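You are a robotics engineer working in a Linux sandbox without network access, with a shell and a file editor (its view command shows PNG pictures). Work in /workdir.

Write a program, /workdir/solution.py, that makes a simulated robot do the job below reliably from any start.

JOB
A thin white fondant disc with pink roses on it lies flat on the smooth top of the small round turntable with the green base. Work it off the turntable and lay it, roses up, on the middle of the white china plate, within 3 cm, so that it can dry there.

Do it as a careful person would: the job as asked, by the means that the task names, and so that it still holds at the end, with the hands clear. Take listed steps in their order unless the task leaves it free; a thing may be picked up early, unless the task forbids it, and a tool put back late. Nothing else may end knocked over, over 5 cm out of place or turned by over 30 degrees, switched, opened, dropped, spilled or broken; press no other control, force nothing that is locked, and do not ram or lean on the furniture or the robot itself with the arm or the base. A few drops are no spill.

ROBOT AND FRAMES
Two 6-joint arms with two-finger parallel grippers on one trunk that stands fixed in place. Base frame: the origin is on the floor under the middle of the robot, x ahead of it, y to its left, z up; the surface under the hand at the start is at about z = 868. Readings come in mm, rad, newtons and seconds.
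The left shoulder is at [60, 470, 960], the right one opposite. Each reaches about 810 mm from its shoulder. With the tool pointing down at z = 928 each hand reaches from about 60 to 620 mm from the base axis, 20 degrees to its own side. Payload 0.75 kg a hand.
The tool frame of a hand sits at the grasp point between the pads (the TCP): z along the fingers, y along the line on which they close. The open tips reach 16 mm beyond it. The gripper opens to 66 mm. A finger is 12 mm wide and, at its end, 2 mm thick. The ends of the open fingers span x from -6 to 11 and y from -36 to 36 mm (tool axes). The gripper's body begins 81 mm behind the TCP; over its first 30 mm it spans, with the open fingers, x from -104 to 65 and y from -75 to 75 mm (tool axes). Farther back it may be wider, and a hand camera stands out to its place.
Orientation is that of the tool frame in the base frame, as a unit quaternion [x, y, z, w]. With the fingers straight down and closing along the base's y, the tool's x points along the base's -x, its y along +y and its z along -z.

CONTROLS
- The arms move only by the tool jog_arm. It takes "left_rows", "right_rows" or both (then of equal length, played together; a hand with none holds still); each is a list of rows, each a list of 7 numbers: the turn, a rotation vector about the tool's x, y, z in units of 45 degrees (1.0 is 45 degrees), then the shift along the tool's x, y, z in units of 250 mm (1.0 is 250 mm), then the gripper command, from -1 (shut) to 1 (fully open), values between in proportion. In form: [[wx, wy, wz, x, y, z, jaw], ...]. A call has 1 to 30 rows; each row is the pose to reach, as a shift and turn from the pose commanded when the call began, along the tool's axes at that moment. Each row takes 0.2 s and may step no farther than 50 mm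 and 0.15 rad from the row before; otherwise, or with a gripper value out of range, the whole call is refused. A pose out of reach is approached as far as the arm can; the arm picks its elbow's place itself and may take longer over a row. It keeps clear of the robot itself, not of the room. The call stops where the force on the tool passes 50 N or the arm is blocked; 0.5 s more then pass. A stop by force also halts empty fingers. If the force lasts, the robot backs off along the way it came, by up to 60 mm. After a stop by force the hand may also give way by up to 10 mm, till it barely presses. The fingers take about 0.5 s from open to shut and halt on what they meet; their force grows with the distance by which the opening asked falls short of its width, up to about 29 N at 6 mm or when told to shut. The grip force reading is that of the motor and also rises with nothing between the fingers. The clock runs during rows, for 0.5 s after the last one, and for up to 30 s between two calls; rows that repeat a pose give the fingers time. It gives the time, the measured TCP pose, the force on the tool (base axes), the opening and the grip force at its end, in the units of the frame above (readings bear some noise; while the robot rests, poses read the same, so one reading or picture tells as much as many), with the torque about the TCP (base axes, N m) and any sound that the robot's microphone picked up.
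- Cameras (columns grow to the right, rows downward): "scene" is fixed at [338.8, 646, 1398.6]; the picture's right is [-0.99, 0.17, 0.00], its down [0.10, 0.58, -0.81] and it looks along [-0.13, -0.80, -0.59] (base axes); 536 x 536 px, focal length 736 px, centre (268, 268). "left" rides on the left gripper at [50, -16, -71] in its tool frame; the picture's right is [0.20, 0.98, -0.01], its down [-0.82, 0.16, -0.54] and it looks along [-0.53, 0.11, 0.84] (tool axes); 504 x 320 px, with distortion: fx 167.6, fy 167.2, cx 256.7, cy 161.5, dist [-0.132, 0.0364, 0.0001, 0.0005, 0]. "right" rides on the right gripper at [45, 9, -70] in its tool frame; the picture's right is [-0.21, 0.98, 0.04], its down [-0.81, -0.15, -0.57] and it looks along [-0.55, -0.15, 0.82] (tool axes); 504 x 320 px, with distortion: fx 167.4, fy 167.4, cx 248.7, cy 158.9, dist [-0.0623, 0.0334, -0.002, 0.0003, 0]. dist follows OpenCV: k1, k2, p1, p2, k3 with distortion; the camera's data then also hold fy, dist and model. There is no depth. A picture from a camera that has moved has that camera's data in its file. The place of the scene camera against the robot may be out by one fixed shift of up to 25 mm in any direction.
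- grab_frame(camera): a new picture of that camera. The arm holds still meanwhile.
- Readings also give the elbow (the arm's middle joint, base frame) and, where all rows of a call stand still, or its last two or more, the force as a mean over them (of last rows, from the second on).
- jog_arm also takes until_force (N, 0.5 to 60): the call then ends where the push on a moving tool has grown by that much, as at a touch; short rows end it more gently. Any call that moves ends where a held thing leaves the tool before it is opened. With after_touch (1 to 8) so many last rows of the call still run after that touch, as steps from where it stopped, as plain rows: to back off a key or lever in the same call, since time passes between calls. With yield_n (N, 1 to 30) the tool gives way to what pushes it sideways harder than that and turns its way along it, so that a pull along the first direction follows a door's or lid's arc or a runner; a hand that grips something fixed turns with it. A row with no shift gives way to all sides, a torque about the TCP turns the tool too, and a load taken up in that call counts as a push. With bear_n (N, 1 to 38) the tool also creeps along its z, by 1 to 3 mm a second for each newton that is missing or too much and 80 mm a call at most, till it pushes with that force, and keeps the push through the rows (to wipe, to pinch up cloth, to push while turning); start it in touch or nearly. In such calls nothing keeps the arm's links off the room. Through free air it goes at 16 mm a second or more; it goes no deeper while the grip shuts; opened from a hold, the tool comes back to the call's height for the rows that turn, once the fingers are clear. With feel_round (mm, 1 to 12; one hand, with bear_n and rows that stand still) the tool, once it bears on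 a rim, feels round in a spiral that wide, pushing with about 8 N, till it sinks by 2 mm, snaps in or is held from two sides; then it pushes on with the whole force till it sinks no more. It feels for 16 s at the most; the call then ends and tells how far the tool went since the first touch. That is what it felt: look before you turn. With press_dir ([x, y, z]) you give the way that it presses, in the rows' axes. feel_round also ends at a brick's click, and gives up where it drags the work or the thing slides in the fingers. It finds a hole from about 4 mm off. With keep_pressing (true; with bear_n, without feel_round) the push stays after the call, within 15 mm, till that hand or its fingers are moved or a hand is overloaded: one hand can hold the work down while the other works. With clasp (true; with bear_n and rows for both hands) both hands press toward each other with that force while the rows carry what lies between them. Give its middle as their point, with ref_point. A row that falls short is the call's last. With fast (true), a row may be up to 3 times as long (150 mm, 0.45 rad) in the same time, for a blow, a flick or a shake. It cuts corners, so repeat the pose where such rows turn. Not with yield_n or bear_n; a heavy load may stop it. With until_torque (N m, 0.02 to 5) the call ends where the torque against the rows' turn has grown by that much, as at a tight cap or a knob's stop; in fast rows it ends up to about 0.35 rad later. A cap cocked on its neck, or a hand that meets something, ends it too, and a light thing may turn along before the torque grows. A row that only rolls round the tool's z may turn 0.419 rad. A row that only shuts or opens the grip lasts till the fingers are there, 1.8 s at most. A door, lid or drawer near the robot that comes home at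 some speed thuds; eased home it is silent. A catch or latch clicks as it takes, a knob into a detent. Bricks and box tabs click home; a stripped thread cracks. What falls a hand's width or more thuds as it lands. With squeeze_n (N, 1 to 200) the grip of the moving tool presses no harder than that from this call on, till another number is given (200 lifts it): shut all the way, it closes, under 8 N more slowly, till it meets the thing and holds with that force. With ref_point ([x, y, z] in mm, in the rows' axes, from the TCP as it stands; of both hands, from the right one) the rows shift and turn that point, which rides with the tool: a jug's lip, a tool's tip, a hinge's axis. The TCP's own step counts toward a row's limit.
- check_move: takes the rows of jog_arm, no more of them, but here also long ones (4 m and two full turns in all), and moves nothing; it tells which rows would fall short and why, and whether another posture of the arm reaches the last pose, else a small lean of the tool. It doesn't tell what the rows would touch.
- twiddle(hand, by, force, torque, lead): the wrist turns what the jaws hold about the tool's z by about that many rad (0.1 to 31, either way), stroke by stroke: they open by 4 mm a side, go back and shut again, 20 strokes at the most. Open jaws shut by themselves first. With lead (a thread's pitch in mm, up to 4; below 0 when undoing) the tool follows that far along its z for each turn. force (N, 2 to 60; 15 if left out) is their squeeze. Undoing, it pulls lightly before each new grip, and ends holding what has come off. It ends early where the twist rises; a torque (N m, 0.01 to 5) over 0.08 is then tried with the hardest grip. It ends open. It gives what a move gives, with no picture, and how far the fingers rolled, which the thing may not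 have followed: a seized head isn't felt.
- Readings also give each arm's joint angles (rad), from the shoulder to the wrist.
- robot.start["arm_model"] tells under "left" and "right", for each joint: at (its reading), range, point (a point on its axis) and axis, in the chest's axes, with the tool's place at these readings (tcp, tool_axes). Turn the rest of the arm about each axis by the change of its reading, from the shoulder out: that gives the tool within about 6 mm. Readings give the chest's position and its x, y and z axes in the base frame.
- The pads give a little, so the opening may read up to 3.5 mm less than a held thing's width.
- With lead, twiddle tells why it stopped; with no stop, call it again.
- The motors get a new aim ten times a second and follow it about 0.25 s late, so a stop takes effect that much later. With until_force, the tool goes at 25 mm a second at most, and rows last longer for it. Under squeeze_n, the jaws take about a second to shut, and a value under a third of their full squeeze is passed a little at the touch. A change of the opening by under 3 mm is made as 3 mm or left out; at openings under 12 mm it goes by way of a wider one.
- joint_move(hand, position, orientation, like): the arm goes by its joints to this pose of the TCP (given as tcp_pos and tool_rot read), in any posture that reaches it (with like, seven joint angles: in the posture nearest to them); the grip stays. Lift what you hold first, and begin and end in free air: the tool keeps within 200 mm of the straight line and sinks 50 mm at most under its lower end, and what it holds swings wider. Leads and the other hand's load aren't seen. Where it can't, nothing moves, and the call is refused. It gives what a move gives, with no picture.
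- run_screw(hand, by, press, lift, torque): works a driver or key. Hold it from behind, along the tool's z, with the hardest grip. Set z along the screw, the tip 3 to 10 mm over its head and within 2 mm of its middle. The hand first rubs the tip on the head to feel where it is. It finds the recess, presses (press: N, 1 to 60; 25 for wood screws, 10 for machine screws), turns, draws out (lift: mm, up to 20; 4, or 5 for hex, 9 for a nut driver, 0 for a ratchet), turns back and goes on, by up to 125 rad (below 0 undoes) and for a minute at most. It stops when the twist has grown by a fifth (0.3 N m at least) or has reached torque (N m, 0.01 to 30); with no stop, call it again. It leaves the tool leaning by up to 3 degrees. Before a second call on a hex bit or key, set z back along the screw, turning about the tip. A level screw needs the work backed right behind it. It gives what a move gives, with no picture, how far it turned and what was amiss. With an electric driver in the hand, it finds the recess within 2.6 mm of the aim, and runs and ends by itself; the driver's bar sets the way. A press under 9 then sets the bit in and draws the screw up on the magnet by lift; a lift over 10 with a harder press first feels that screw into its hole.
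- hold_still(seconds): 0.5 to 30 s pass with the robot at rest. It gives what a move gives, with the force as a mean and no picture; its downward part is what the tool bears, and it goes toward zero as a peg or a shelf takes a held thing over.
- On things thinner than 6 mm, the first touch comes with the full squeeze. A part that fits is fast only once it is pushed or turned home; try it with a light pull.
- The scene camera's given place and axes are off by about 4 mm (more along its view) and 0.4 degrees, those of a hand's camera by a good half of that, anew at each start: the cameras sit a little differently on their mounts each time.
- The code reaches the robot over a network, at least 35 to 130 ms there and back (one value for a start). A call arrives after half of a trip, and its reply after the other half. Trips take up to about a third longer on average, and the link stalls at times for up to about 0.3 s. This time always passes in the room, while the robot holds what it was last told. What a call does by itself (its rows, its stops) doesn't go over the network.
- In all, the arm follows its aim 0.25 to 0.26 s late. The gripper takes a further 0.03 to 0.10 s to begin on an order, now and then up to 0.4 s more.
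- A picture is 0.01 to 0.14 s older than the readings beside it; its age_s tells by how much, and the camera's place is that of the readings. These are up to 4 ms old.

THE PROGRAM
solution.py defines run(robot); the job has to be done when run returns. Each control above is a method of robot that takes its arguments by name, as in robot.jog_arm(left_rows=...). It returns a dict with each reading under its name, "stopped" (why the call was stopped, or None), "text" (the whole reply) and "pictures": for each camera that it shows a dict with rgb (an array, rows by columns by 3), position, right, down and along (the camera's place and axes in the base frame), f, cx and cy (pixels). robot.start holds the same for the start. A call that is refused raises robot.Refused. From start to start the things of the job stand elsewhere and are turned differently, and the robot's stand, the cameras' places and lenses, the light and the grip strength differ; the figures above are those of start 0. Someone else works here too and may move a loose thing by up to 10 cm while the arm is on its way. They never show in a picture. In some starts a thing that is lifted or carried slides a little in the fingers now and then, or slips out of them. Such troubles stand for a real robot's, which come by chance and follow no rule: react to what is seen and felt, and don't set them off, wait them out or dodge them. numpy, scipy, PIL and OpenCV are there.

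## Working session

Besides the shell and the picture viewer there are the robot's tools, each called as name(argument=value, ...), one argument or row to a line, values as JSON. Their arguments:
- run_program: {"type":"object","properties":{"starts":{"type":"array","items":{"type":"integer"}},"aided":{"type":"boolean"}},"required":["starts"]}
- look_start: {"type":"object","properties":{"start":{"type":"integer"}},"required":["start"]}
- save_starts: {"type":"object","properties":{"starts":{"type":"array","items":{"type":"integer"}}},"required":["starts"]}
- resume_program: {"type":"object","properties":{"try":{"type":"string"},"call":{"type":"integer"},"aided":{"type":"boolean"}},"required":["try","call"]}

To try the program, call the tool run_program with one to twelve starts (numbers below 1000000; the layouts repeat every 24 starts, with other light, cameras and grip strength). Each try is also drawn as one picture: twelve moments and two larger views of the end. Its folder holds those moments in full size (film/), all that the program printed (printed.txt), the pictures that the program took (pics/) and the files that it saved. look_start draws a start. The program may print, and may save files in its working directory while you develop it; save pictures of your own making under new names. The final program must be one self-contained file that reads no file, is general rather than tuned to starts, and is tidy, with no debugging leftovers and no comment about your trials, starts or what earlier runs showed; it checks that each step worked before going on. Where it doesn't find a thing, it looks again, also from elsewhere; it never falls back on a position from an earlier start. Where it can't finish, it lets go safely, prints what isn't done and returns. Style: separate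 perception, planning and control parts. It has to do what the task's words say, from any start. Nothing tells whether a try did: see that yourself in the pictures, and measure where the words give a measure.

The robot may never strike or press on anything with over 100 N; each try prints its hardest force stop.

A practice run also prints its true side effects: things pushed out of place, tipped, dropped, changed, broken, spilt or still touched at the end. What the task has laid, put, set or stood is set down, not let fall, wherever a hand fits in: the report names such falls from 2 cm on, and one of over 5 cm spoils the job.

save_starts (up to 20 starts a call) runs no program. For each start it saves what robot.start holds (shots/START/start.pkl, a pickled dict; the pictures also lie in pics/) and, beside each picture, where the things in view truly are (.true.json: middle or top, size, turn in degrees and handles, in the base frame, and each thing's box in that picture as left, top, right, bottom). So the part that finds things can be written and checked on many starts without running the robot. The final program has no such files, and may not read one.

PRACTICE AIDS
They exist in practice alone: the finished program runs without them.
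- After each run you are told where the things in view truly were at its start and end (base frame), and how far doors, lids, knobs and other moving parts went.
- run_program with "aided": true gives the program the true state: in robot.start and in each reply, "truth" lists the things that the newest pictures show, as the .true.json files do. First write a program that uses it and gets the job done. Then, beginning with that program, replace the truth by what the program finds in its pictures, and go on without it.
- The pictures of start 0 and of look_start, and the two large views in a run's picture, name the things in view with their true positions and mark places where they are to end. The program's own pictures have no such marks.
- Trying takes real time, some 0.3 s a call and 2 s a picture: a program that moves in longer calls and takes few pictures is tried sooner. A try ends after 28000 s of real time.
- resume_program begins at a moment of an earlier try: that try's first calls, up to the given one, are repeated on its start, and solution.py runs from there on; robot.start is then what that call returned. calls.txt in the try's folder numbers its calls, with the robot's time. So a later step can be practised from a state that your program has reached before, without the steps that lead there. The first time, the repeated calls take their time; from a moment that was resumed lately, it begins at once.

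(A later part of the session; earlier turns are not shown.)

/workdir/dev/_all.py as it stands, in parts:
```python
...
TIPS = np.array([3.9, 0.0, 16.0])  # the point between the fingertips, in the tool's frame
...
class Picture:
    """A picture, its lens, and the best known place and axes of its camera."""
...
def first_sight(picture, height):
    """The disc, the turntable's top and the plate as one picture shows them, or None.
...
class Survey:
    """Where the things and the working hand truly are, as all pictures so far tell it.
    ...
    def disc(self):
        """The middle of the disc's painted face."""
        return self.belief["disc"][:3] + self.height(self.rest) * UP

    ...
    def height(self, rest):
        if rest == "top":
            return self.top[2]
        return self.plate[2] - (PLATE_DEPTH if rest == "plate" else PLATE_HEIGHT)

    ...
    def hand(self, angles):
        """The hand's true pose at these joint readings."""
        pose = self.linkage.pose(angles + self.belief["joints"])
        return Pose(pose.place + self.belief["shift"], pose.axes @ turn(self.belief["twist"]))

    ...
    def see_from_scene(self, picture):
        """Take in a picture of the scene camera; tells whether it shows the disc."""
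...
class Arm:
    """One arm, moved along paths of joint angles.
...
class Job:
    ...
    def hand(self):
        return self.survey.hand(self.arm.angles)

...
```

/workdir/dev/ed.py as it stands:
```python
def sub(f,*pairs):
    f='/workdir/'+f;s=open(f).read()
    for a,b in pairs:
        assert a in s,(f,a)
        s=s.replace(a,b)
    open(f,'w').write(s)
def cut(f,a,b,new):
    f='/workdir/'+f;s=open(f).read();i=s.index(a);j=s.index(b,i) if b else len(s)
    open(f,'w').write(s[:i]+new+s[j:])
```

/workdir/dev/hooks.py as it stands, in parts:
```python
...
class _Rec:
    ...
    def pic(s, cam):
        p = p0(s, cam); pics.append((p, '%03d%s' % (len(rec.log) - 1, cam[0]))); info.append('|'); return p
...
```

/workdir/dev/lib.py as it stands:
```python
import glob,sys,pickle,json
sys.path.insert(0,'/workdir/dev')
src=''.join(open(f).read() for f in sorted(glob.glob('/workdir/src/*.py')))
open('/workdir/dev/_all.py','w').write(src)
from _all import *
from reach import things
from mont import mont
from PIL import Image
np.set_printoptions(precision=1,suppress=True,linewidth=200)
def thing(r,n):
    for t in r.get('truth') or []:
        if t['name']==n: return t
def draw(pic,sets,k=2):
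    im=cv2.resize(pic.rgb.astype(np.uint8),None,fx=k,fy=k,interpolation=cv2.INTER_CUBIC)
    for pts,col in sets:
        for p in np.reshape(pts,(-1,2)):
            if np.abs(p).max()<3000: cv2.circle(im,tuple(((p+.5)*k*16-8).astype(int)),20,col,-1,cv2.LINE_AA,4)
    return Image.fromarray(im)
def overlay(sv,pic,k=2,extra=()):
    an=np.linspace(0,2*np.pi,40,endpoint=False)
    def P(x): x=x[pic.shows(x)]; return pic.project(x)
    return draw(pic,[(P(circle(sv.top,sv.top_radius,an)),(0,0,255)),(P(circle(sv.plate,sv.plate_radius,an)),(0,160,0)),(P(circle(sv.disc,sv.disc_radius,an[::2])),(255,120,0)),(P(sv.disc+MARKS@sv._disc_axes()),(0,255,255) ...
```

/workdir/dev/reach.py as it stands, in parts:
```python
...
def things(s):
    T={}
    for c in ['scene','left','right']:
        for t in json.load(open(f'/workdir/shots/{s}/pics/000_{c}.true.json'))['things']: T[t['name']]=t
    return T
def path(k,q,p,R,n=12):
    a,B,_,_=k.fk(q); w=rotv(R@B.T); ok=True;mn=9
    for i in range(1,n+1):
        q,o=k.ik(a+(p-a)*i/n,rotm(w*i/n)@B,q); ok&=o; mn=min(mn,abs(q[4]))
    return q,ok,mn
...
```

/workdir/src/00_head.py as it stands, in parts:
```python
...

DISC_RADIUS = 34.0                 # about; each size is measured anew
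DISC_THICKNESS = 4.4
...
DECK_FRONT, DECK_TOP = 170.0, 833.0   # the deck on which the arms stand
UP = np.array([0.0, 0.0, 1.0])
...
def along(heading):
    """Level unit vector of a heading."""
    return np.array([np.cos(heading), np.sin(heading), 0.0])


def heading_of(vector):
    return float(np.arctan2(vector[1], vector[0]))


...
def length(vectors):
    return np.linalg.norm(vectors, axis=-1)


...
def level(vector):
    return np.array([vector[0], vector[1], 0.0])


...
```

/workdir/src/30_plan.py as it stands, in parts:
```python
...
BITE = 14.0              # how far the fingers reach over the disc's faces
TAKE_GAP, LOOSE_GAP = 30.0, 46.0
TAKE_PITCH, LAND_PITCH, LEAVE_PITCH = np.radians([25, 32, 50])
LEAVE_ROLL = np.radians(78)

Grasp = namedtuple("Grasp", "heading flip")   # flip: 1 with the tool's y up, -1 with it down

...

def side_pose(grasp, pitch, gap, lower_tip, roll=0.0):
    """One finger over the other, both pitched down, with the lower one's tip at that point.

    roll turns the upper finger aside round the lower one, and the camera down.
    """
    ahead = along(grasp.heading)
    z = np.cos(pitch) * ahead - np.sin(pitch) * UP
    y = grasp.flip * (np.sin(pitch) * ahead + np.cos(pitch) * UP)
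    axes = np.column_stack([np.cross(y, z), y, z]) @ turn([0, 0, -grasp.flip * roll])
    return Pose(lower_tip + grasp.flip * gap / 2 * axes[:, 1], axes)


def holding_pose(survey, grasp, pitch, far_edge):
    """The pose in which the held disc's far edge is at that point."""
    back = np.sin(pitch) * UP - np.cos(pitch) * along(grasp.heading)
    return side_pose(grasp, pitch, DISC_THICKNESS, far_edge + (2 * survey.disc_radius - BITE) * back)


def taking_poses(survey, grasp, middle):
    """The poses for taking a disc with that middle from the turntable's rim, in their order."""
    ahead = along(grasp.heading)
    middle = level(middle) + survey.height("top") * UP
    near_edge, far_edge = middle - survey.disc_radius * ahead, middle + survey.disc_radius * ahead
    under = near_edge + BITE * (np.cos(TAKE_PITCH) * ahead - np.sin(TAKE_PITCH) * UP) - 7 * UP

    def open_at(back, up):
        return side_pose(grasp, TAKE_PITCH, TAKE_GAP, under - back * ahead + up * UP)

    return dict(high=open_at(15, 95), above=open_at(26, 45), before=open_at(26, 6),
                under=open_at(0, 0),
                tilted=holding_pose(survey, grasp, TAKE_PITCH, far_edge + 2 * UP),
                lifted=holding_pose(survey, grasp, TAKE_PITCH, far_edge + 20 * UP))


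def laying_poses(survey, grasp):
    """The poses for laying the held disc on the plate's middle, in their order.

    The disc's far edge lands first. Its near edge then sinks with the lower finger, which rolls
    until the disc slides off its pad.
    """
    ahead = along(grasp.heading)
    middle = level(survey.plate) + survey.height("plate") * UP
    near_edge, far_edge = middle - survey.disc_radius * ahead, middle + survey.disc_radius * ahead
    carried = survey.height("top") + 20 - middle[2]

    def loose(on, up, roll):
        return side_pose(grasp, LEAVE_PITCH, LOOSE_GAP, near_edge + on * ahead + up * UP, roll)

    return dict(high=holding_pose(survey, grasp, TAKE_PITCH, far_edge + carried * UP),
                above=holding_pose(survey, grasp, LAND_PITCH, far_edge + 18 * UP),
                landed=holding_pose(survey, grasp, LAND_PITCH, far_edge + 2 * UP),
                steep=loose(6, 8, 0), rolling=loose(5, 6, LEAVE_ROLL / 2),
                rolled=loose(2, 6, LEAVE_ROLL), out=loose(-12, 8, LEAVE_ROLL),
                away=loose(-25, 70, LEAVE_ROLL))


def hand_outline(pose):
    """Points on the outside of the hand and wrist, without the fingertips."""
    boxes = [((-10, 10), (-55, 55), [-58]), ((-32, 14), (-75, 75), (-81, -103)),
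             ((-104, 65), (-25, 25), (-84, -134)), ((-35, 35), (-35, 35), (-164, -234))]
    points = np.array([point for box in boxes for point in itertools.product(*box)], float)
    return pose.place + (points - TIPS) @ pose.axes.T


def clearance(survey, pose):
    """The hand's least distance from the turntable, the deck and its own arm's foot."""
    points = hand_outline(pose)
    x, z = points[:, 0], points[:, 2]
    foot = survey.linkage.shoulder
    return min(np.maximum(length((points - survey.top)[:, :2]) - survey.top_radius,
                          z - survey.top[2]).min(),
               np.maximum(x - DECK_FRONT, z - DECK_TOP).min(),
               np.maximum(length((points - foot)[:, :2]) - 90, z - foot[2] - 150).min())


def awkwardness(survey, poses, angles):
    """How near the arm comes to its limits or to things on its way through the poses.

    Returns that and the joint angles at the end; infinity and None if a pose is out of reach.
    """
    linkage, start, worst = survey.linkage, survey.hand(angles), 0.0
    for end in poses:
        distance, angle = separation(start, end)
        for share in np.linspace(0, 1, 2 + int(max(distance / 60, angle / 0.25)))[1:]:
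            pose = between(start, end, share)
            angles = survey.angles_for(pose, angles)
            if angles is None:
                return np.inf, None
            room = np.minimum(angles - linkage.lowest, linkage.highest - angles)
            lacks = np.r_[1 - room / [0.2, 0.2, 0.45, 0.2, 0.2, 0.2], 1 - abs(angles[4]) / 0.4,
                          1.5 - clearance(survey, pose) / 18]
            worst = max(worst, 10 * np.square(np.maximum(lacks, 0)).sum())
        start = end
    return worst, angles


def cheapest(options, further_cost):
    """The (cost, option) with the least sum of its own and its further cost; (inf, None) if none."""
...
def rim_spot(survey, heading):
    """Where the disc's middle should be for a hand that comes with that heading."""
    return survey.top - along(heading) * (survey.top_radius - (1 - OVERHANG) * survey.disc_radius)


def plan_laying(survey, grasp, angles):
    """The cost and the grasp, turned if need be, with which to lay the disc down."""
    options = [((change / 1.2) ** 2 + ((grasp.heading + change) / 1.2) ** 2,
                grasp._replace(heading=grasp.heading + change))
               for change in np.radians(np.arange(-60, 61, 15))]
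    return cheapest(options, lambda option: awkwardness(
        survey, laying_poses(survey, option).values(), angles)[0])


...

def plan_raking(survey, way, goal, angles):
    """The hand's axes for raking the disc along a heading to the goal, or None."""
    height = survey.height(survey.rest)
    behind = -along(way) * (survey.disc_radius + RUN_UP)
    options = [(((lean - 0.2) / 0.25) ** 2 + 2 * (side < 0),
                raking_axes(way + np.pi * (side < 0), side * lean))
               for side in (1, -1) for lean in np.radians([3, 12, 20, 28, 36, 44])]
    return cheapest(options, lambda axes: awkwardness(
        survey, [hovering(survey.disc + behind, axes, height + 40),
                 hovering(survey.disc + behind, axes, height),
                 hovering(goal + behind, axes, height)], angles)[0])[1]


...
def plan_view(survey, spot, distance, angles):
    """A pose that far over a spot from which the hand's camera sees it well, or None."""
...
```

View /workdir/runs/010_start12/film.png

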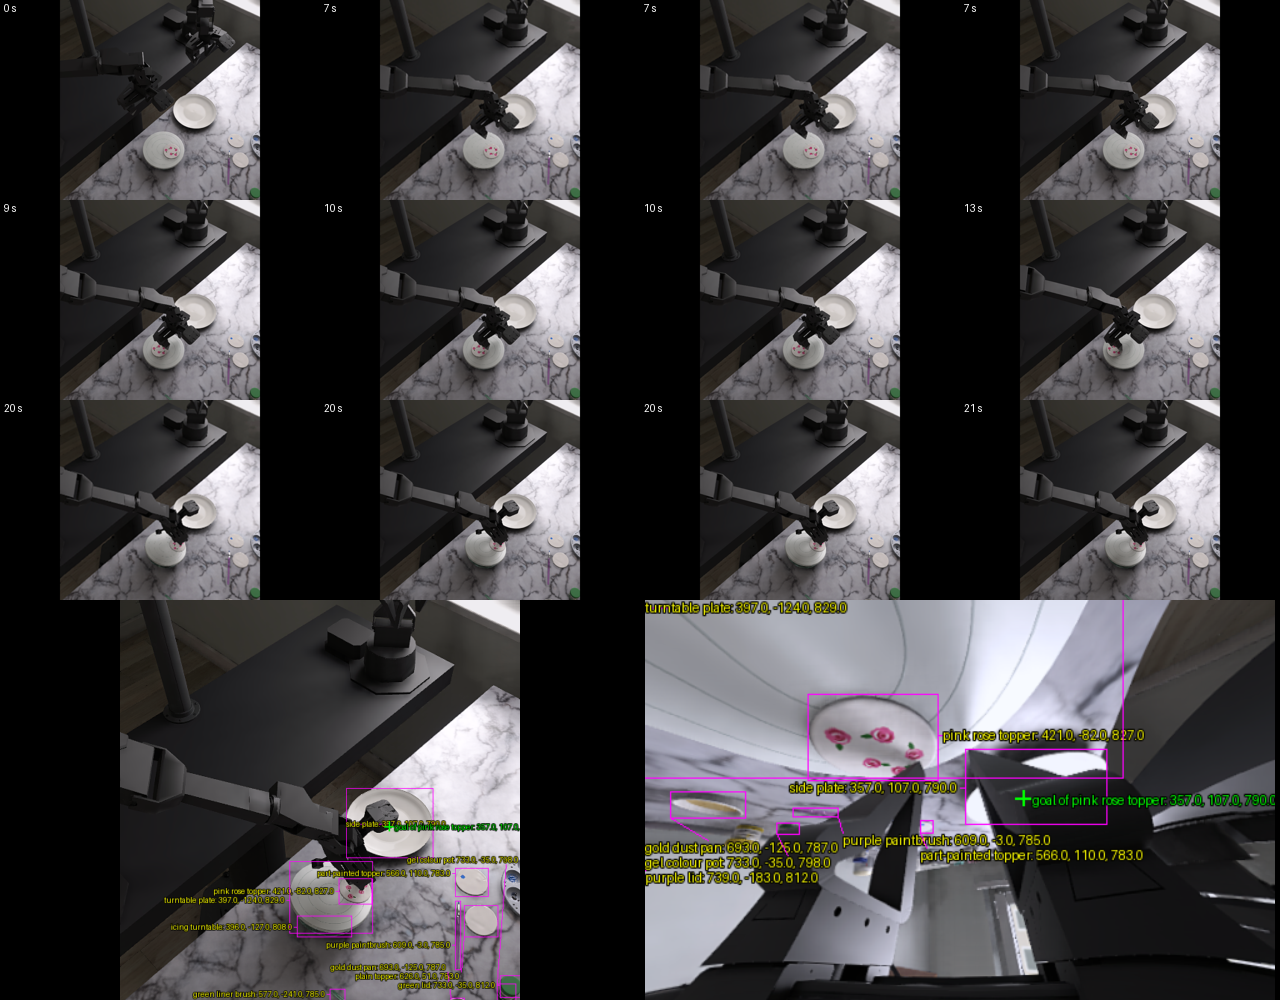

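```bash
cd /workdir && cut -c1-190 runs/010_start3/out.txt | head -34; cat dev/t_est.py; cat dev/mont.py
```

```text
  2 move nd_things/view [-22.4 -24.9 155.3] err [-1.3 -0.4 -3.4] gap 66.1
  4 look nd_things/view 1 top d [-10.2 -23.6] oh-15.8 tip109.6 corr [ -6.7  20.7 -40.3] | m10 28 32 | m5 21 60 0 19 38 TRUE d[ -9. -23.   7.] tilt 0 top[383.0, -69.0] spin -0.0
  5 move nd_things/view [ -9.3 -23.6  96.6] err [-0.1 -1.3 -3.2] gap 66.1
  7 look nd_things/view 1 top d [-10.2 -23.4] oh-15.8 tip91.1 corr [ 0.8  0.  -1.1] | m10 25 28 | m10 15 69 0 22 40 TRUE d[ -9. -23.   7.] tilt 0 top[383.0, -69.0] spin -0.0
  9 look find_disc      1 top d [-10.2 -23.4] oh-15.8 tip91.1 corr [-0.1 -0.  -0. ] | m10 0 28 | m10 15 69 7 21 40 TRUE d[ -9. -23.   7.] tilt 0 top[383.0, -69.0] spin -0.0
    plan_grasp {'raked': False} (np.float64(15.79), (70, 1))
 10 move rake/view      [  0.  -23.4  52.5] err [ 0.  -0.5  0.1] gap 66.1
 12 look rake/view      1 top d [7.8 1.4] oh-33.4 tip51.6 corr [ 0.9  0.9 -0. ] | m10 29 23 | m10 11 59 0 19 47 TRUE d[9. 1. 7.] tilt 0 top[383.0, -69.0] spin 0.0
 13 grip 30.0 -> 30.0 0.1
    plan_raking {} (array([-4.3, -8.8, -2.1]), array([ 0.9,  1.9, -9.8]))
 14 move ng_to_rim/rake [26.5 39.8 26. ] err [1.4 0.7 0.5] gap 30.0
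 16 look ng_to_rim/rake 1 top d [7.8 1.5] oh-33.4 tip25.3 corr [-0.6  0.3 -0.1] | m10 15 29 | m10 29 38 0 9 36 TRUE d[9. 1. 7.] tilt 0 top[383.0, -69.0] spin 0.0
 17 move rake/feel_top  [26.6 40.6 15. ] err [-0.6  0.7  0.9] gap 30.0
 18 look rake/feel_top  1 top d [7.8 1.5] oh-33.3 tip14.4 corr [ 0.2  0.2 -0.5] | m10 29 34 0 9 24 TRUE d[9. 1. 7.] tilt 0 top[383.0, -69.0] spin 0.0
 19 move rake/feel_top  [26.6 40.8  8. ] err [ 0.  -0.4 -0.8] gap 30.0
 20 look rake/feel_top  1 top d [7.9 1.5] oh-33.2 tip6.1 corr [ 0.3 -0.2 -0. ] | m10 28 30 0 8 29 TRUE d[9. 1. 7.] tilt 0 top[383.0, -69.0] spin 0.0
 22 look rake/feel_top  1 top d [7.9 1.6] oh-33.2 tip3.6 corr [ 0.2  0.  -0.2] | m10 28 31 0 8 24 TRUE d[9. 1. 7.] tilt 0 top[383.0, -69.0] spin 0.0
 24 look rake/feel_top  1 top d [8.  1.6] oh-33.2 tip2.6 corr [-0.1  0.1  0.2] | m10 27 31 0 7 25 TRUE d[9. 1. 7.] tilt 0 top[383.0, -69.0] spin 0.0
 26 look rake/feel_top  1 top d [8.  1.6] oh-33.2 tip0.7 corr [-0.  -0.3 -0.1] | m10 27 28 0 7 22 TRUE d[9. 1. 7.] tilt 0 top[383.0, -69.0] spin 0.6
 28 look rake/feel_top  1 top d [8.  1.6] oh-33.2 tip1.1 corr [-0.1  0.3  0.1] | m10 25 27 0 7 26 TRUE d[9. 1. 7.] tilt 0 top[383.0, -69.0] spin 0.6
 30 look rake/feel_top  1 top d [8.  1.6] oh-33.2 tip1.0 corr [-0.1 -0.2  0.1] | m10 28 29 0 7 23 TRUE d[9. 2. 7.] tilt 0 top[383.0, -69.0] spin 1.5
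 31 move feel_top/shift [28.  41.3 12.2] err [ 0.9 -0.9 -1.5] gap 30.0
 32 move ng_to_rim/rake [26.6 40.  11. ] err [-0.1  0.7  0.1] gap 30.0
 34 look ng_to_rim/rake 1 top d [7.8 1.4] oh-32.8 tip9.9 corr [ 0.2 -0.2 -0.2] | m10 16 20 | m10 28 34 0 8 26 TRUE d[9. 2. 7.] tilt 0 top[383.0, -69.0] spin 0.8
 35 move ng_to_rim/rake [26.5 39.8  2.5] err [-0.3 -0.3 -0.7] gap 30.0
 37 look ng_to_rim/rake 1 top d [42.8  8.9] oh3.0 tip0.8 corr [35.1  7.5  0. ] | m10 18 0 | m10 25 0 0 0 0 TRUE d[9. 2. 7.] tilt 0 top[383.0, -69.0] spin 0.8
 38 move ng_to_rim/rake [56.4 37.6  2.5] err [-0.  -0.3 -0.8] gap 30.0
 40 look ng_to_rim/rake 1 top d [41.2  6.9] oh1.0 tip0.4 corr [ 0.1  0.3 -0.2] | m8 18 0 | m10 23 0 0 0 0 TRUE d[ 7. -1.  7.] tilt 0 top[383.0, -69.0] spin -0.8
 41 move ng_to_rim/rake [48.  26.6  2.5] err [ 0.5 -0.4  0.4] gap 30.0
 43 look ng_to_rim/rake 1 top d [33.2 -4.7] oh-7.2 tip1.9 corr [ 0.2 -0.9  0. ] | m8 26 7 | m10 20 0 0 0 0 TRUE d[ -1. -12.   7.] tilt 0 top[383.0, -69.0] spin -0.9
 44 move ng_to_rim/rake [40.  15.1  2.5] err [0.6 0.1 0.8] gap 30.0
 46 look ng_to_rim/rake 1 top d [ 25.3 -14.7] oh-11.5 tip2.3 corr [0.  0.1 0. ] | m8 30 0 | m10 20 0 0 0 0 TRUE d[ -9. -22.   7.] tilt 0 top[383.0, -69.0] spin -1.0
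 47 move ng_to_rim/rake [32.1  5.   2.5] err [0.2 0.5 1. ] gap 30.0
 49 look ng_to_rim/rake 1 top d [ 17.  -24.4] oh-11.0 tip2.5 corr [0.1 0.2 0.1] | m8 29 0 | m10 0 0 0 0 0 TRUE d[-17. -31.   7.] tilt 0 top[383.0, -69.0] spin -1.0
from lib import *
import time,_all
INFO=[]
_m=_all.measure_marks
def mm(*a):
    r=_m(*a);INFO.append('m%d'%len(r.numbers) if r.noise<1 else 'coarse');return r
_all.measure_marks=mm
_c=Survey._confirmed
def cc(s,p,rim):
    r=_c(s,p,rim);INFO.append('%d/%d'%(len(r.angles),len(rim.angles)));return r
Survey._confirmed=cc
for st in map(int,sys.argv[1:]):
    L=pickle.load(open(f'/workdir/runs/004_start{st}/log.pkl','rb'))
    S=pickle.load(open(f'/workdir/shots/{st}/start.pkl','rb'));T=things(st)
    for _,_,r,_ in L:
        for x in r['truth']: T.setdefault(x['name'],x)
    side=[c for _,c,_,_ in L if c!='scene'][0]
    lk=Linkage(S,side)
    def ang(r):
        R=Rotation.from_quat(r[side+'_tool_rot']).as_matrix()
        return lk.angles_for(Pose(np.array(r[side+'_tcp_pos'])+16*R[:,2],R),np.array(r[side+'_joint angles'])[lk.joints])
    sv=Survey(first_sight(Picture(S['pictures']['scene']),900),lk,ang(S))
    def rep(tag,cam,ok,q,t):
        d=T['pink rose topper'];top=np.array([*(T.get('turntable plate') or T['icing turntable'])['centre'][:2],d['centre'][2]-2.2]);p=T['side plate'];pl=np.array([*p['centre'][:2],p['foot_top_z'][1]])
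        e=sv.top-top
        print(st,'%-6s %-5s'%(tag,cam),int(ok),'top',e,'R%.1f'%(sv.top_radius-T['icing turntable']['size'][0]*0.592),'disc',(sv.disc-d['centre']-e)[:2],'r%.3f'%(sv.disc_radius/(d['size'][0]/2*0.99)),'plate',sv.plate-pl-e,'R%.1f'%(sv.plate_radius-np.mean(p['size'][:2])/2),'dtip',sv.hand(q).place-lk.pose(q).place-e,*INFO);INFO.clear()
    t=time.time();rep('start','scene',sv.see_from_scene(Picture(S['pictures']['scene'])),ang(S),t)
    for tag,cam,r,rd in L:
        for x in r['truth']: T[x['name']]=x
        pic=Picture(r['pictures'][cam]);t=time.time()
        ok=sv.see_from_scene(pic) if cam=='scene' else sv.see_from_hand(pic,ang(rd))
        rep(tag,cam,ok,ang(rd),t)
import sys,glob
from PIL import Image, ImageDraw
def mont(files,out,cols=3,scale=1.0,crop=None):
    ims=[]
    for f in files:
        im=Image.open(f).convert('RGB') if isinstance(f,str) else f
        if crop and im.size[1]>400: im=im.crop(crop); im=im.resize((504,int(504*im.size[1]/im.size[0])),Image.BICUBIC)
        im=im.resize((int(im.size[0]*scale),int(im.size[1]*scale)),Image.BICUBIC)
        if isinstance(f,str): ImageDraw.Draw(im).text((3,3),'/'.join(f.split('/')[-3::2]),fill=(255,255,0))
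        ims.append(im)
    w=max(i.size[0] for i in ims);h=max(i.size[1] for i in ims)
    M=Image.new('RGB',(w*cols,h*((len(ims)+cols-1)//cols)))
    for k,i in enumerate(ims): M.paste(i,(w*(k%cols),h*(k//cols)))
    M.save(out)
if __name__=='__main__':
    a=sys.argv[1:]
    crop=None
    if a[0].startswith('crop='): crop=tuple(map(int,a[0][5:].split(','))); a=a[1:]
    mont(a[2:],'/workdir/dev/v.png',int(a[0]),float(a[1]),crop)
```

```bash
cd /workdir && cat > /tmp/e2.py <<'EOF'
import sys; sys.path.insert(0,'/workdir/dev')
from ed import *
sub('src/00_head.py',("DISC_RADIUS = 34.0 ","DISC_RADIUS = 33.0 "))
sub('src/30_plan.py',
("TAKE_GAP, LOOSE_GAP = 30.0, 46.0","TAKE_GAP, LOOSE_GAP = 34.0, 46.0"),
("TAKE_PITCH, LAND_PITCH, LEAVE_PITCH = np.radians([25, 32, 50])\n","TAKE_PITCHES, LEAVE_PITCHES = np.radians([25, 32, 39]), np.radians([50, 58, 44, 38])   # best first\n"),
('"heading flip")','"heading pitch flip")'),
("def side_pose(grasp, pitch, gap, lower_tip, roll=0.0):","def side_pose(grasp, gap, lower_tip, roll=0.0):"),
('''    ahead = along(grasp.heading)
    z = np.cos(pitch) * ahead - np.sin(pitch) * UP
    y = grasp.flip * (np.sin(pitch) * ahead + np.cos(pitch) * UP)
''','''    z = sloping(grasp.heading, grasp.pitch)
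    y = sloping(grasp.heading, grasp.pitch - grasp.flip * np.pi / 2)
'''),
("def side_pose(",'''def sloping(heading, pitch):
    return np.cos(pitch) * along(heading) - np.sin(pitch) * UP


def side_pose('''),
("def holding_pose(survey, grasp, pitch, far_edge):","def holding_pose(survey, grasp, far_edge):"),
('''    back = np.sin(pitch) * UP - np.cos(pitch) * along(grasp.heading)
    return side_pose(grasp, pitch, DISC_THICKNESS, far_edge + (2 * survey.disc_radius - BITE) * back)''',
'''    free = (2 * survey.disc_radius - BITE) * sloping(grasp.heading, grasp.pitch)
    return side_pose(grasp, DISC_THICKNESS, far_edge - free)'''),
("BITE * (np.cos(TAKE_PITCH) * ahead - np.sin(TAKE_PITCH) * UP) - 7 * UP","BITE * sloping(grasp.heading, grasp.pitch) - 7 * UP"),
("side_pose(grasp, TAKE_PITCH, TAKE_GAP","side_pose(grasp, TAKE_GAP"),
("high=holding_pose(survey, grasp, TAKE_PITCH,","high=holding_pose(survey, landing,"),
("holding_pose(survey, grasp, TAKE_PITCH,","holding_pose(survey, grasp,"),
("holding_pose(survey, grasp, LAND_PITCH,","holding_pose(survey, landing,"),
("side_pose(grasp, LEAVE_PITCH, LOOSE_GAP","side_pose(grasp, LOOSE_GAP"),
('''    carried = survey.height("top") + 20 - middle[2]
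''','''    carried = survey.height("top") + 20 - middle[2]
    landing = grasp._replace(pitch=max(grasp.pitch - np.radians(18), np.radians(30)))
'''))
cut('src/30_plan.py','def clearance','def awkwardness','''def clearance(survey, pose):
    """The hand's least distance from the turntable, the plate, the table, the deck and its arm's foot."""
    points = hand_outline(pose)
    x, z = points[:, 0], points[:, 2]
    drums = [(survey.top, survey.top_radius), (survey.plate, survey.plate_radius),
             (survey.linkage.shoulder + 150 * UP, 90)]
    return np.min([z - survey.height("table"), np.maximum(x - DECK_FRONT, z - DECK_TOP)]
                  + [np.maximum(length((points - lid)[:, :2]) - radius, z - lid[2])
                     for lid, radius in drums])


''')
cut('src/30_plan.py','def plan_laying','def plan_raking','''def with_pitches(options, pitches):
    """Each (cost, heading, flip) as a (cost, grasp) with each of the pitches."""
    return [(cost + ((pitch - pitches[0]) / 0.15) ** 2, Grasp(heading, pitch, flip))
            for cost, heading, flip in options for pitch in pitches]


def plan_laying(survey, grasp, angles):
    """The cost and the grasp, turned if need be, with which to lay the disc down."""
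    options = [((change / 1.5) ** 2 + ((grasp.heading + change) / 1.2) ** 2,
                grasp.heading + change, grasp.flip) for change in np.radians(np.arange(-60, 76, 15))]
    return cheapest(with_pitches(options, LEAVE_PITCHES), lambda option: awkwardness(
        survey, laying_poses(survey, option).values(), angles)[0])


def plan_grasp(survey, angles, raked):
    """The cost and the grasp for the disc as it lies (raked) or as it can be made to lie."""
    offset = level(survey.top - survey.disc)
    inward = heading_of(offset)
    if raked:
        headings = [(3 * (change / 0.3) ** 2, inward + change) for change in np.linspace(-0.3, 0.3, 7)]
    else:
        headings = [((heading / 0.6) ** 2 + length(offset) / 40 * abs(np.sin(heading - inward)), heading)
                    for heading in np.radians(np.arange(-70, 71, 7))]

    def effort(grasp):
        middle = survey.disc if raked else rim_spot(survey, grasp.heading)
        cost, lifted = awkwardness(survey, taking_poses(survey, grasp, middle).values(), angles)
        return cost if lifted is None else cost + plan_laying(survey, grasp, lifted)[0]

    options = [(cost, heading, flip) for cost, heading in headings for flip in (-1, 1)]
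    return cheapest(with_pitches(options, TAKE_PITCHES), effort)


''')
EOF
python3 /tmp/e2.py
cat > dev/t_plan.py <<'EOF'
from lib import *
import time
from multiprocessing import Pool
class R: pass
def one(a):
    st,k=a
    r=R();r.start=pickle.load(open(f'/workdir/shots/{st}/start.pkl','rb'));T=things(st)
    arms=[Arm(r,s) for s in('left','right')];pic=Picture(r.start['pictures']['scene'])
    sight=first_sight(pic,min(a.linkage.hand.place[2] for a in arms)-130)
    if sight is None: return (st,'none')
    arm=sorted(arms,key=lambda a:length(a.linkage.shoulder-sight[1][0]))[k]
    sv=Survey(sight,arm.linkage,arm.angles);sv.see_from_scene(pic)
    true=np.array(T['pink rose topper']['centre'])+2.2*UP;e=true-sv.disc;f=(true[2]-pic.place[2])/(sv.disc[2]-pic.place[2])
    d=sv.disc
    for n in('top','plate'): sv.belief[n][:3]=true+(sv.belief[n][:3]-d)*f;sv.belief[n][3]*=f
    sv.belief['disc'][:2]=true[:2];sv.belief['disc_radius'][:]*=f
    t=time.process_time();q=arm.angles;o=[]
    for d in(150,90):
        p=plan_view(sv,sv.disc,d,q)
        if p is None: return (st,arm.side,'noview')
        c,q=awkwardness(sv,[p],q);o.append('%.1f/%d'%(c,np.degrees(np.arccos(-p.axes[2,2]))))
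    c,g=plan_grasp(sv,q,False)
    if g is None: return (st,arm.side,'nograsp','%.1fs'%(time.process_time()-t))
    goal=rim_spot(sv,g.heading);ax=plan_raking(sv,heading_of(goal-sv.disc),goal,q)
    c1,q1=awkwardness(sv,taking_poses(sv,g,goal).values(),q);c2,g2=plan_laying(sv,g,q1)
    D=lambda x:round(np.degrees(x))
    return (st,arm.side,'e',e[2].round(),*o,'cost%.1f take%.1f lay%.1f'%(c,c1,c2),'h',D(g.heading),D(g.pitch),g.flip,'|',D(g2.heading),D(g2.pitch),'lean',ax is not None and D(np.arccos(-ax[2,2])),q1,'clr',round(min(clearance(sv,p) for p in taking_poses(sv,g,goal).values())),round(min(clearance(sv,p) for p in laying_poses(sv,g2).values())),'%.1fs'%(time.process_time()-t))
if __name__=='__main__':
    jobs=[tuple(map(int,a.split(':'))) for a in sys.argv[1:]] or [(s,0) for s in range(24)]
    for x in Pool(4).imap(one,jobs): print(*x)
EOF
nproc; export OMP_NUM_THREADS=1; time python3 dev/t_plan.py
```

```text
2
0 right e -28.0 0.0/11 0.0/11 cost1.3 take0.0 lay1.2 h 0 25 -1 | 30 58 lean 12 [ 1.4  0.3  1.9 -1.3  1.2  0.5] clr 26 32 2.8s
1 right e -40.0 0.0/11 0.0/11 cost1.0 take0.0 lay0.9 h 7 25 -1 | 7 58 lean 12 [ 1.5  0.   2.3 -1.3  1.2  0.6] clr 27 32 1.7s
2 right e 29.0 0.0/11 0.0/11 cost6.8 take0.5 lay5.1 h 14 25 -1 | 59 58 lean 12 [ 1.2  0.2  2.2 -1.7  0.9  0.7] clr 23 26 19.7s
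3 right e 27.0 0.0/11 0.0/11 cost11.4 take5.4 lay3.6 h 42 32 -1 | 27 58 lean 12 [ 1.1  0.2  2.4 -2.6  0.6  1.3] clr 14 18 17.2s
4 right e -37.0 0.0/24 0.0/11 cost6.8 take0.0 lay6.3 h 7 25 -1 | 52 50 lean 12 [ 1.3  0.1  1.8 -1.2  1.1  0.2] clr 27 14 18.8s
5 right e -25.0 0.0/36 0.3/24 cost12.8 take0.1 lay12.1 h 7 25 -1 | 37 44 lean 36 [ 1.1  0.2  1.8 -1.4  0.9  0.2] clr 25 8 19.3s
6 right e -31.0 0.0/11 0.0/11 cost1.4 take0.0 lay0.9 h 0 25 -1 | 15 58 lean 12 [ 1.3  0.   2.  -1.3  1.2  0.4] clr 26 31 2.6s
7 right e 24.0 0.0/11 0.0/11 cost1.9 take0.4 lay1.0 h 7 25 -1 | 22 58 lean 12 [ 1.3  0.1  2.3 -1.5  1.   0.7] clr 23 28 3.9s
8 left e -30.0 0.0/11 0.0/11 cost1.5 take0.0 lay0.9 h 7 25 1 | 7 58 lean 12 [ 1.  -0.5  2.4 -1.3  1.   0.2] clr 26 31 3.6s
9 right e -49.0 0.0/11 0.0/11 cost6.7 take0.0 lay5.9 h 7 25 -1 | 37 50 lean 12 [ 1.4  0.2  2.  -1.4  1.1  0.6] clr 27 14 17.7s
10 left e -38.0 0.0/11 0.0/11 cost1.8 take0.0 lay0.9 h 21 25 1 | 6 58 lean 12 [ 1.1 -0.5  2.3 -1.2  1.4  0.2] clr 26 32 3.8s
11 right e 30.0 0.0/11 0.0/11 cost11.2 take0.5 lay10.0 h 7 25 -1 | 37 50 lean 12 [ 1.2  0.6  1.8 -1.6  0.9  0.7] clr 23 9 15.8s
12 right e 53.0 0.0/11 0.0/11 cost4.1 take0.5 lay1.4 h -42 25 -1 | 18 58 lean 12 [ 1.3  0.9  1.1 -1.   1.8  0.6] clr 23 27 7.6s
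13 right e 27.0 0.0/11 0.0/11 cost1.9 take0.5 lay0.9 h 0 25 -1 | 15 58 lean 12 [ 1.2  0.4  2.2 -1.7  1.   1. ] clr 23 27 3.3s
14 right e -23.0 0.0/11 0.0/11 cost1.2 take0.1 lay0.9 h -14 25 -1 | 1 58 lean 12 [ 0.8 -0.4  2.4 -1.3  1.   0.2] clr 26 31 3.4s
15 right e 12.0 0.0/11 0.0/11 cost2.8 take0.4 lay1.8 h 28 25 -1 | 43 58 lean 12 [ 1.1  0.3  2.5 -2.4  0.8  1.3] clr 23 28 7.2s
16 right e 17.0 0.0/11 0.0/11 cost2.1 take0.4 lay0.9 h 7 25 -1 | 7 58 lean 12 [ 1.3 -0.3  2.5 -1.4  1.   0.5] clr 23 28 3.1s
17 right e 13.0 0.0/11 0.0/11 cost1.8 take0.4 lay1.1 h -7 25 -1 | 23 58 lean 12 [ 1.4  0.4  1.7 -1.2  1.3  0.4] clr 24 28 3.4s
18 right e -62.0 0.0/24 0.0/11 cost10.8 take0.0 lay10.3 h 7 25 -1 | 37 44 lean 12 [ 1.3 -0.1  2.  -1.2  1.1  0.1] clr 28 10 20.8s
19 right e 32.0 0.0/11 0.0/11 cost1.5 take0.5 lay0.9 h 7 25 -1 | 7 58 lean 12 [ 1.4  0.2  2.2 -1.4  1.1  0.7] clr 23 27 2.8s
20 right e 32.0 0.0/11 0.0/11 cost2.6 take0.0 lay1.3 h -21 32 -1 | 24 58 lean 12 [ 1.3  0.7  1.6 -1.1  1.3  0.7] clr 28 27 4.2s
21 right e 24.0 0.0/11 0.0/11 cost1.5 take0.3 lay1.0 h 7 25 -1 | 22 58 lean 12 [ 1.4  0.1  2.2 -1.4  1.1  0.6] clr 24 28 3.0s
22 right e 24.0 0.0/11 0.0/11 cost2.2 take0.5 lay1.3 h 7 25 -1 | 37 58 lean 12 [ 1.2  0.2  2.2 -1.6  1.   0.8] clr 23 27 4.4s
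23 right e -42.0 0.0/11 0.0/11 cost1.6 take0.0 lay1.0 h 7 25 -1 | 22 58 lean 12 [ 0.7 -0.1  2.3 -1.9  0.5  0.6] clr 27 32 4.4s
real	1m54.964s
user	3m36.314s
sys	0m0.747s
```

```bash
cd /workdir && cat > /tmp/c.py <<'EOF'
import sys; sys.path.insert(0,'/workdir/dev')
from lib import *
class R: pass
r=R();r.start=pickle.load(open('/workdir/shots/1/start.pkl','rb'))
arm=Arm(r,'right');pic=Picture(r.start['pictures']['scene']);sv=Survey(first_sight(pic,900),arm.linkage,arm.angles);sv.see_from_scene(pic)
for p in (58,50,44):
  for n,P in laying_poses(sv,Grasp(0.3,np.radians(p),-1)).items():
    o=hand_outline(P);k=o[:,2].argmin();print(p,n,round(clearance(sv,P)),(o[k]-P.place)@P.axes+TIPS,o[k]-sv.plate,P.axes[:,0])
EOF
python3 /tmp/c.py
```

```text
58 high 89 [-32.  75. -81.] [-132.7   -3.5   88.8] [ 0.3 -1.  -0. ]
58 above 45 [-32.  75. -81.] [-132.7   -3.5   44.8] [ 0.3 -1.  -0. ]
58 landed 29 [-32.  75. -81.] [-132.7   -3.5   28.8] [ 0.3 -1.  -0. ]
58 steep 41 [-10.  55. -58.] [-93.1 -14.3  40.8] [ 0.3 -1.   0. ]
58 rolling 41 [ 10.  55. -58.] [-91.9 -12.3  40.5] [-0.3 -0.9 -0.3]
58 rolled 46 [ 65.  25. -84.] [-125.7  -50.1   45.9] [-0.7 -0.4 -0.5]
58 out 51 [ 65.  25. -84.] [-139.   -54.3   47.9] [-0.7 -0.4 -0.5]
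58 away 96 [ 65.  25. -84.] [-151.5  -58.1  109.9] [-0.7 -0.4 -0.5]
50 high 66 [-32.  75. -81.] [-136.5   -4.7   66. ] [ 0.3 -1.   0. ]
50 above 27 [-32.  75. -81.] [-136.5   -4.7   22. ] [ 0.3 -1.   0. ]
50 landed 11 [-32.  75. -81.] [-136.5   -4.7    6. ] [ 0.3 -1.   0. ]
50 steep 31 [-10.  55. -58.] [-98.6 -16.   31.1] [ 0.3 -1.   0. ]
50 rolling 31 [ 10.  55. -58.] [-97.6 -14.1  31.2] [-0.2 -0.9 -0.4]
50 rolled 42 [ 65.  25. -84.] [-131.7  -52.    30.9] [-0.7 -0.4 -0.6]
50 out 44 [ 65.  25. -84.] [-145.1  -56.1   32.9] [-0.7 -0.4 -0.6]
50 away 91 [ 65.  25. -84.] [-157.5  -60.    94.9] [-0.7 -0.4 -0.6]
44 high 60 [-32.  75. -81.] [-137.    -4.8   60.3] [ 0.3 -1.   0. ]
44 above 22 [-32.  75. -81.] [-137.    -4.8   16.3] [ 0.3 -1.   0. ]
44 landed 7 [-32.  75. -81.] [-137.    -4.8    0.3] [ 0.3 -1.   0. ]
44 steep 23 [-10.  55. -58.] [-101.8  -16.9   23.4] [ 0.3 -1.  -0. ]
44 rolling 24 [ 10.  55. -58.] [-101.   -15.1   23.8] [-0.2 -0.9 -0.5]
44 rolled 35 [ 65.  25. -84.] [-134.9  -53.    19.2] [-0.6 -0.4 -0.7]
44 out 37 [ 65.  25. -84.] [-148.3  -57.1   21.2] [-0.6 -0.4 -0.7]
44 away 83 [ 65.  25. -84.] [-160.7  -61.    83.2] [-0.6 -0.4 -0.7]
```

```bash
cd /workdir && python3 dev/mont.py 3 0.8 runs/010_start19/ov_{091,094,097,100,103,106}s.jpg
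```

```text
(no output)
```

View /workdir/dev/v.png

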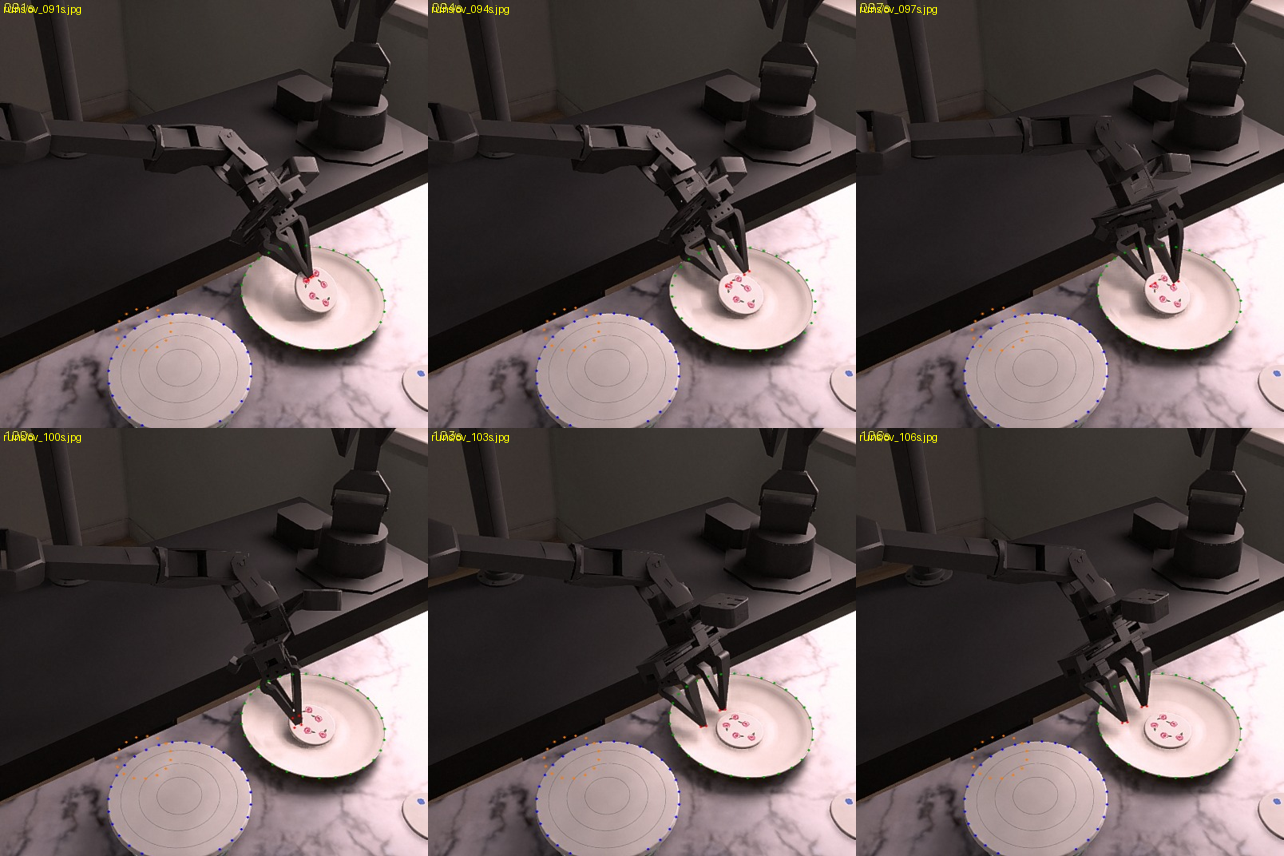

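```bash
cd /workdir && cat > /tmp/e3.py <<'EOF'
import sys; sys.path.insert(0,'/workdir/dev')
from ed import *
sub('src/30_plan.py',
("TAKE_PITCHES, LEAVE_PITCHES = np.radians([25, 32, 39]), np.radians([50, 58, 44, 38])   # best first\nLEAVE_ROLL = np.radians(78)",
 "TAKE_PITCHES = np.radians([27, 34, 41])        # of the fingers under the level, the best first\nLEAVE_PITCHES = np.radians([52, 45, 38])\nLAND_PITCH, LEAVE_ROLL = np.radians([38, 78])"),
("max(grasp.pitch - np.radians(18), np.radians(30))","LAND_PITCH"),
("1.5 - clearance(survey, pose) / 18","1.5 - clearance(survey, pose) / 16"))
EOF
python3 /tmp/e3.py; export OMP_NUM_THREADS=1; sed -i 's/Pool(4)/Pool(2)/' dev/t_plan.py; time python3 dev/t_plan.py; python3 dev/t_plan.py 3:1 5:1 11:1 2:1 12:1 18:1 20:1 0:1
```

```text
0 right e -28.0 0.0/11 0.0/11 cost0.3 take0.0 lay0.2 h -7 27 -1 | 23 52 lean 12 [ 1.4  0.4  1.7 -1.2  1.3  0.5] clr 30 26 0.2s
1 right e -40.0 0.0/11 0.0/11 cost0.1 take0.0 lay0.0 h 7 27 -1 | 7 52 lean 12 [ 1.5 -0.   2.3 -1.3  1.1  0.6] clr 30 27 0.1s
2 right e 29.0 0.0/11 0.0/11 cost1.9 take0.0 lay0.7 h 7 27 -1 | 37 52 lean 12 [ 1.3  0.3  2.  -1.5  1.   0.6] clr 27 23 1.0s
3 right e 27.0 0.0/11 0.0/11 cost7.5 take3.9 lay1.3 h 49 27 1 | 49 52 lean 12 [ 0.9  0.3  2.5  0.1 -0.7  1.5] clr 26 23 10.2s
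4 right e -37.0 0.0/24 0.0/11 cost1.9 take0.0 lay1.3 h 14 27 -1 | 44 45 lean 12 [ 1.3  0.   1.9 -1.2  1.   0.1] clr 30 25 2.7s
5 right e -25.0 0.0/36 0.3/24 cost1.9 take0.0 lay1.2 h 14 27 -1 | 44 45 lean 36 [ 1.1  0.1  1.9 -1.4  0.7  0.2] clr 29 25 3.7s
6 right e -31.0 0.0/11 0.0/11 cost0.5 take0.0 lay0.0 h -7 27 -1 | 8 52 lean 12 [ 1.3  0.1  1.9 -1.2  1.3  0.3] clr 30 27 0.1s
7 right e 24.0 0.0/11 0.0/11 cost0.6 take0.0 lay0.1 h 0 27 -1 | 15 52 lean 12 [ 1.3  0.2  2.2 -1.4  1.1  0.6] clr 27 23 0.2s
8 left e -30.0 0.0/11 0.0/11 cost0.6 take0.0 lay0.0 h 7 27 1 | 7 52 lean 12 [ 1.  -0.5  2.4 -1.2  1.   0.1] clr 29 27 0.3s
9 right e -49.0 0.0/11 0.0/11 cost1.7 take0.0 lay0.9 h 0 27 -1 | 45 52 lean 12 [ 1.4  0.3  1.9 -1.2  1.2  0.5] clr 30 24 1.9s
10 left e -38.0 0.0/11 0.0/11 cost0.9 take0.0 lay0.0 h 21 27 1 | 6 52 lean 12 [ 1.1 -0.5  2.3 -1.1  1.4  0.1] clr 30 27 0.2s
11 right e 30.0 0.0/11 0.0/11 cost2.2 take0.0 lay1.4 h 14 27 -1 | 44 45 lean 12 [ 1.1  0.5  1.9 -1.8  0.8  0.8] clr 27 23 3.4s
12 right e 53.0 0.0/11 0.0/11 cost2.8 take0.0 lay0.6 h -42 27 -1 | 18 52 lean 12 [ 1.3  0.9  1.1 -0.9  1.7  0.6] clr 24 23 1.5s
13 right e 27.0 0.0/11 0.0/11 cost0.5 take0.0 lay0.1 h -7 27 -1 | 8 52 lean 12 [ 1.2  0.5  2.1 -1.5  1.   0.9] clr 26 23 0.2s
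14 right e -23.0 0.0/11 0.0/11 cost0.1 take0.0 lay0.0 h -7 27 -1 | -7 52 lean 12 [ 0.7 -0.5  2.4 -1.2  0.8 -0. ] clr 25 26 0.1s
15 right e 12.0 0.0/11 0.0/11 cost1.4 take0.0 lay0.3 h 35 27 -1 | 35 52 lean 12 [ 1.   0.2  2.5 -2.7  0.7  1.4] clr 26 24 1.2s
16 right e 17.0 0.0/11 0.0/11 cost0.8 take0.0 lay0.0 h 7 27 -1 | 7 52 lean 12 [ 1.3 -0.3  2.4 -1.4  1.   0.4] clr 27 23 0.1s
17 right e 13.0 0.0/11 0.0/11 cost0.6 take0.0 lay0.1 h 7 27 -1 | 22 52 lean 12 [ 1.4  0.2  1.9 -1.3  1.1  0.4] clr 27 24 0.2s
18 right e -62.0 0.0/24 0.0/11 cost2.5 take0.0 lay2.0 h 7 27 -1 | 52 45 lean 12 [ 1.3 -0.1  2.  -1.2  1.1  0.1] clr 31 23 5.3s
19 right e 32.0 0.0/11 0.0/11 cost0.1 take0.0 lay0.1 h 0 27 -1 | 0 52 lean 12 [ 1.4  0.3  2.  -1.3  1.2  0.6] clr 26 22 0.2s
20 right e 32.0 0.0/11 0.0/11 cost1.3 take0.1 lay0.5 h -21 27 -1 | 24 52 lean 12 [ 1.3  0.7  1.6 -1.2  1.3  0.7] clr 22 22 0.8s
21 right e 24.0 0.0/11 0.0/11 cost0.3 take0.0 lay0.0 h 14 27 -1 | 14 52 lean 12 [ 1.4 -0.   2.3 -1.5  0.9  0.6] clr 27 24 0.2s
22 right e 24.0 0.0/11 0.0/11 cost0.7 take0.0 lay0.2 h 7 27 -1 | 22 52 lean 12 [ 1.2  0.2  2.2 -1.5  0.9  0.7] clr 27 23 0.3s
23 right e -42.0 0.0/11 0.0/11 cost0.6 take0.0 lay0.1 h 0 27 -1 | 15 52 lean 12 [ 0.8 -0.   2.2 -1.6  0.7  0.4] clr 30 28 0.2s
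3 left e 27.0 0.0/24 0.0/24 cost7.1 take2.2 lay1.7 h -49 34 1 | -34 52 lean 28 [ 1.1  0.5  1.9 -2.3  0.3  0.9] clr 16 19 6.9s
5 left e -25.0 0.0/48 0.0/48 cost0.8 take0.0 lay0.0 h -7 27 1 | -7 52 lean False [ 1.3  0.8  0.8 -1.1  1.2 -0.2] clr 29 27 0.3s
11 left e 30.0 0.0/36 0.0/36 cost0.8 take0.0 lay0.0 h 0 27 1 | 0 52 lean 44 [ 1.3  0.9  1.1 -1.2  1.1  0.3] clr 27 23 0.3s
2 left e 29.0 0.0/48 0.0/48 cost1.2 take0.0 lay0.0 h -7 27 1 | -7 52 lean False [ 1.4  0.8  1.  -1.2  1.2  0.1] clr 27 23 0.3s
12 left e 53.0 0.0/36 0.0/36 cost3.2 take0.2 lay0.3 h -49 27 1 | -19 52 lean 44 [ 1.2  0.6  1.8 -2.3  0.4  0.9] clr 22 23 1.0s
18 left noview
20 left e 32.0 0.0/24 0.0/36 cost1.7 take0.0 lay0.2 h -28 34 1 | -13 52 lean False [ 1.3  0.8  1.4 -1.3  0.7  0.2] clr 27 22 0.8s
0 left e -28.0 0.0/24 0.0/24 cost0.1 take0.0 lay0.0 h -7 27 1 | -7 52 lean 44 [ 1.4  0.7  1.2 -1.2  1.2  0.2] clr 30 26 0.2s
real	0m29.164s
user	0m56.479s
sys	0m0.656s
```

```bash
cd /workdir && cat > /tmp/c.py <<'EOF'
import sys; sys.path.insert(0,'/workdir/dev')
from lib import *
class R: pass
st=3
r=R();r.start=pickle.load(open(f'/workdir/shots/{st}/start.pkl','rb'));T=things(st)
arm=Arm(r,'right');pic=Picture(r.start['pictures']['scene']);sv=Survey(first_sight(pic,850),arm.linkage,arm.angles);sv.see_from_scene(pic)
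true=np.array(T['pink rose topper']['centre'])+2.2*UP;f=(true[2]-pic.place[2])/(sv.disc[2]-pic.place[2]);d=sv.disc
for n in('top','plate'): sv.belief[n][:3]=true+(sv.belief[n][:3]-d)*f;sv.belief[n][3]*=f
sv.belief['disc'][:2]=true[:2];sv.belief['disc_radius'][:]*=f
print(arm.linkage.shoulder,arm.linkage.lowest,arm.linkage.highest,sv.top,sv.plate)
q=arm.angles
for d in(150,90): c,q=awkwardness(sv,[plan_view(sv,sv.disc,d,q)],q)
for h in range(-63,71,14):
  for p in (27,34,41,48):
   for fl in (-1,):
    g=Grasp(np.radians(h),np.radians(p),fl);P=taking_poses(sv,g,rim_spot(sv,g.heading));c,q1=awkwardness(sv,P.values(),q)
    if c<15: print(h,p,fl,'%.1f'%c,q1,round(min(clearance(sv,x) for x in P.values())),'%.1f'%plan_laying(sv,g,q1)[0])
EOF
python3 /tmp/c.py
```

```text
[  59.9 -470.1  960.2] [-3.1 -1.8  0.  -3.1 -1.8 -3.1] [3.1 1.2 3.1 3.1 2.2 3.1] [383.9 -69.  809. ] [332.4 137.9 781.4]
-35 27 -1 8.6 [ 1.4  1.   0.9 -1.   1.7  0.5] 14 3.3
-35 34 -1 4.7 [ 1.3  1.   1.  -0.9  1.7  0.5] 14 3.3
-35 41 -1 2.5 [ 1.3  0.9  1.  -0.8  1.6  0.5] 16 3.3
-35 48 -1 0.9 [ 1.3  0.8  1.1 -0.7  1.5  0.4] 19 3.3
-21 48 -1 9.0 [ 1.3  0.7  1.4 -0.8  1.3  0.4] 9 2.8
35 48 -1 3.8 [ 1.1  0.2  2.2 -1.3  0.3  0.1] 14 1.4
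49 34 -1 9.0 [ 0.9  0.2  2.4 -3.   0.5  1.5] 16 1.1
49 41 -1 5.1 [ 0.9  0.2  2.3 -2.9  0.2  1.4] 25 1.7
49 48 -1 7.5 [ 0.9  0.2  2.2 -1.2  0.1 -0.3] 31 3.5
```

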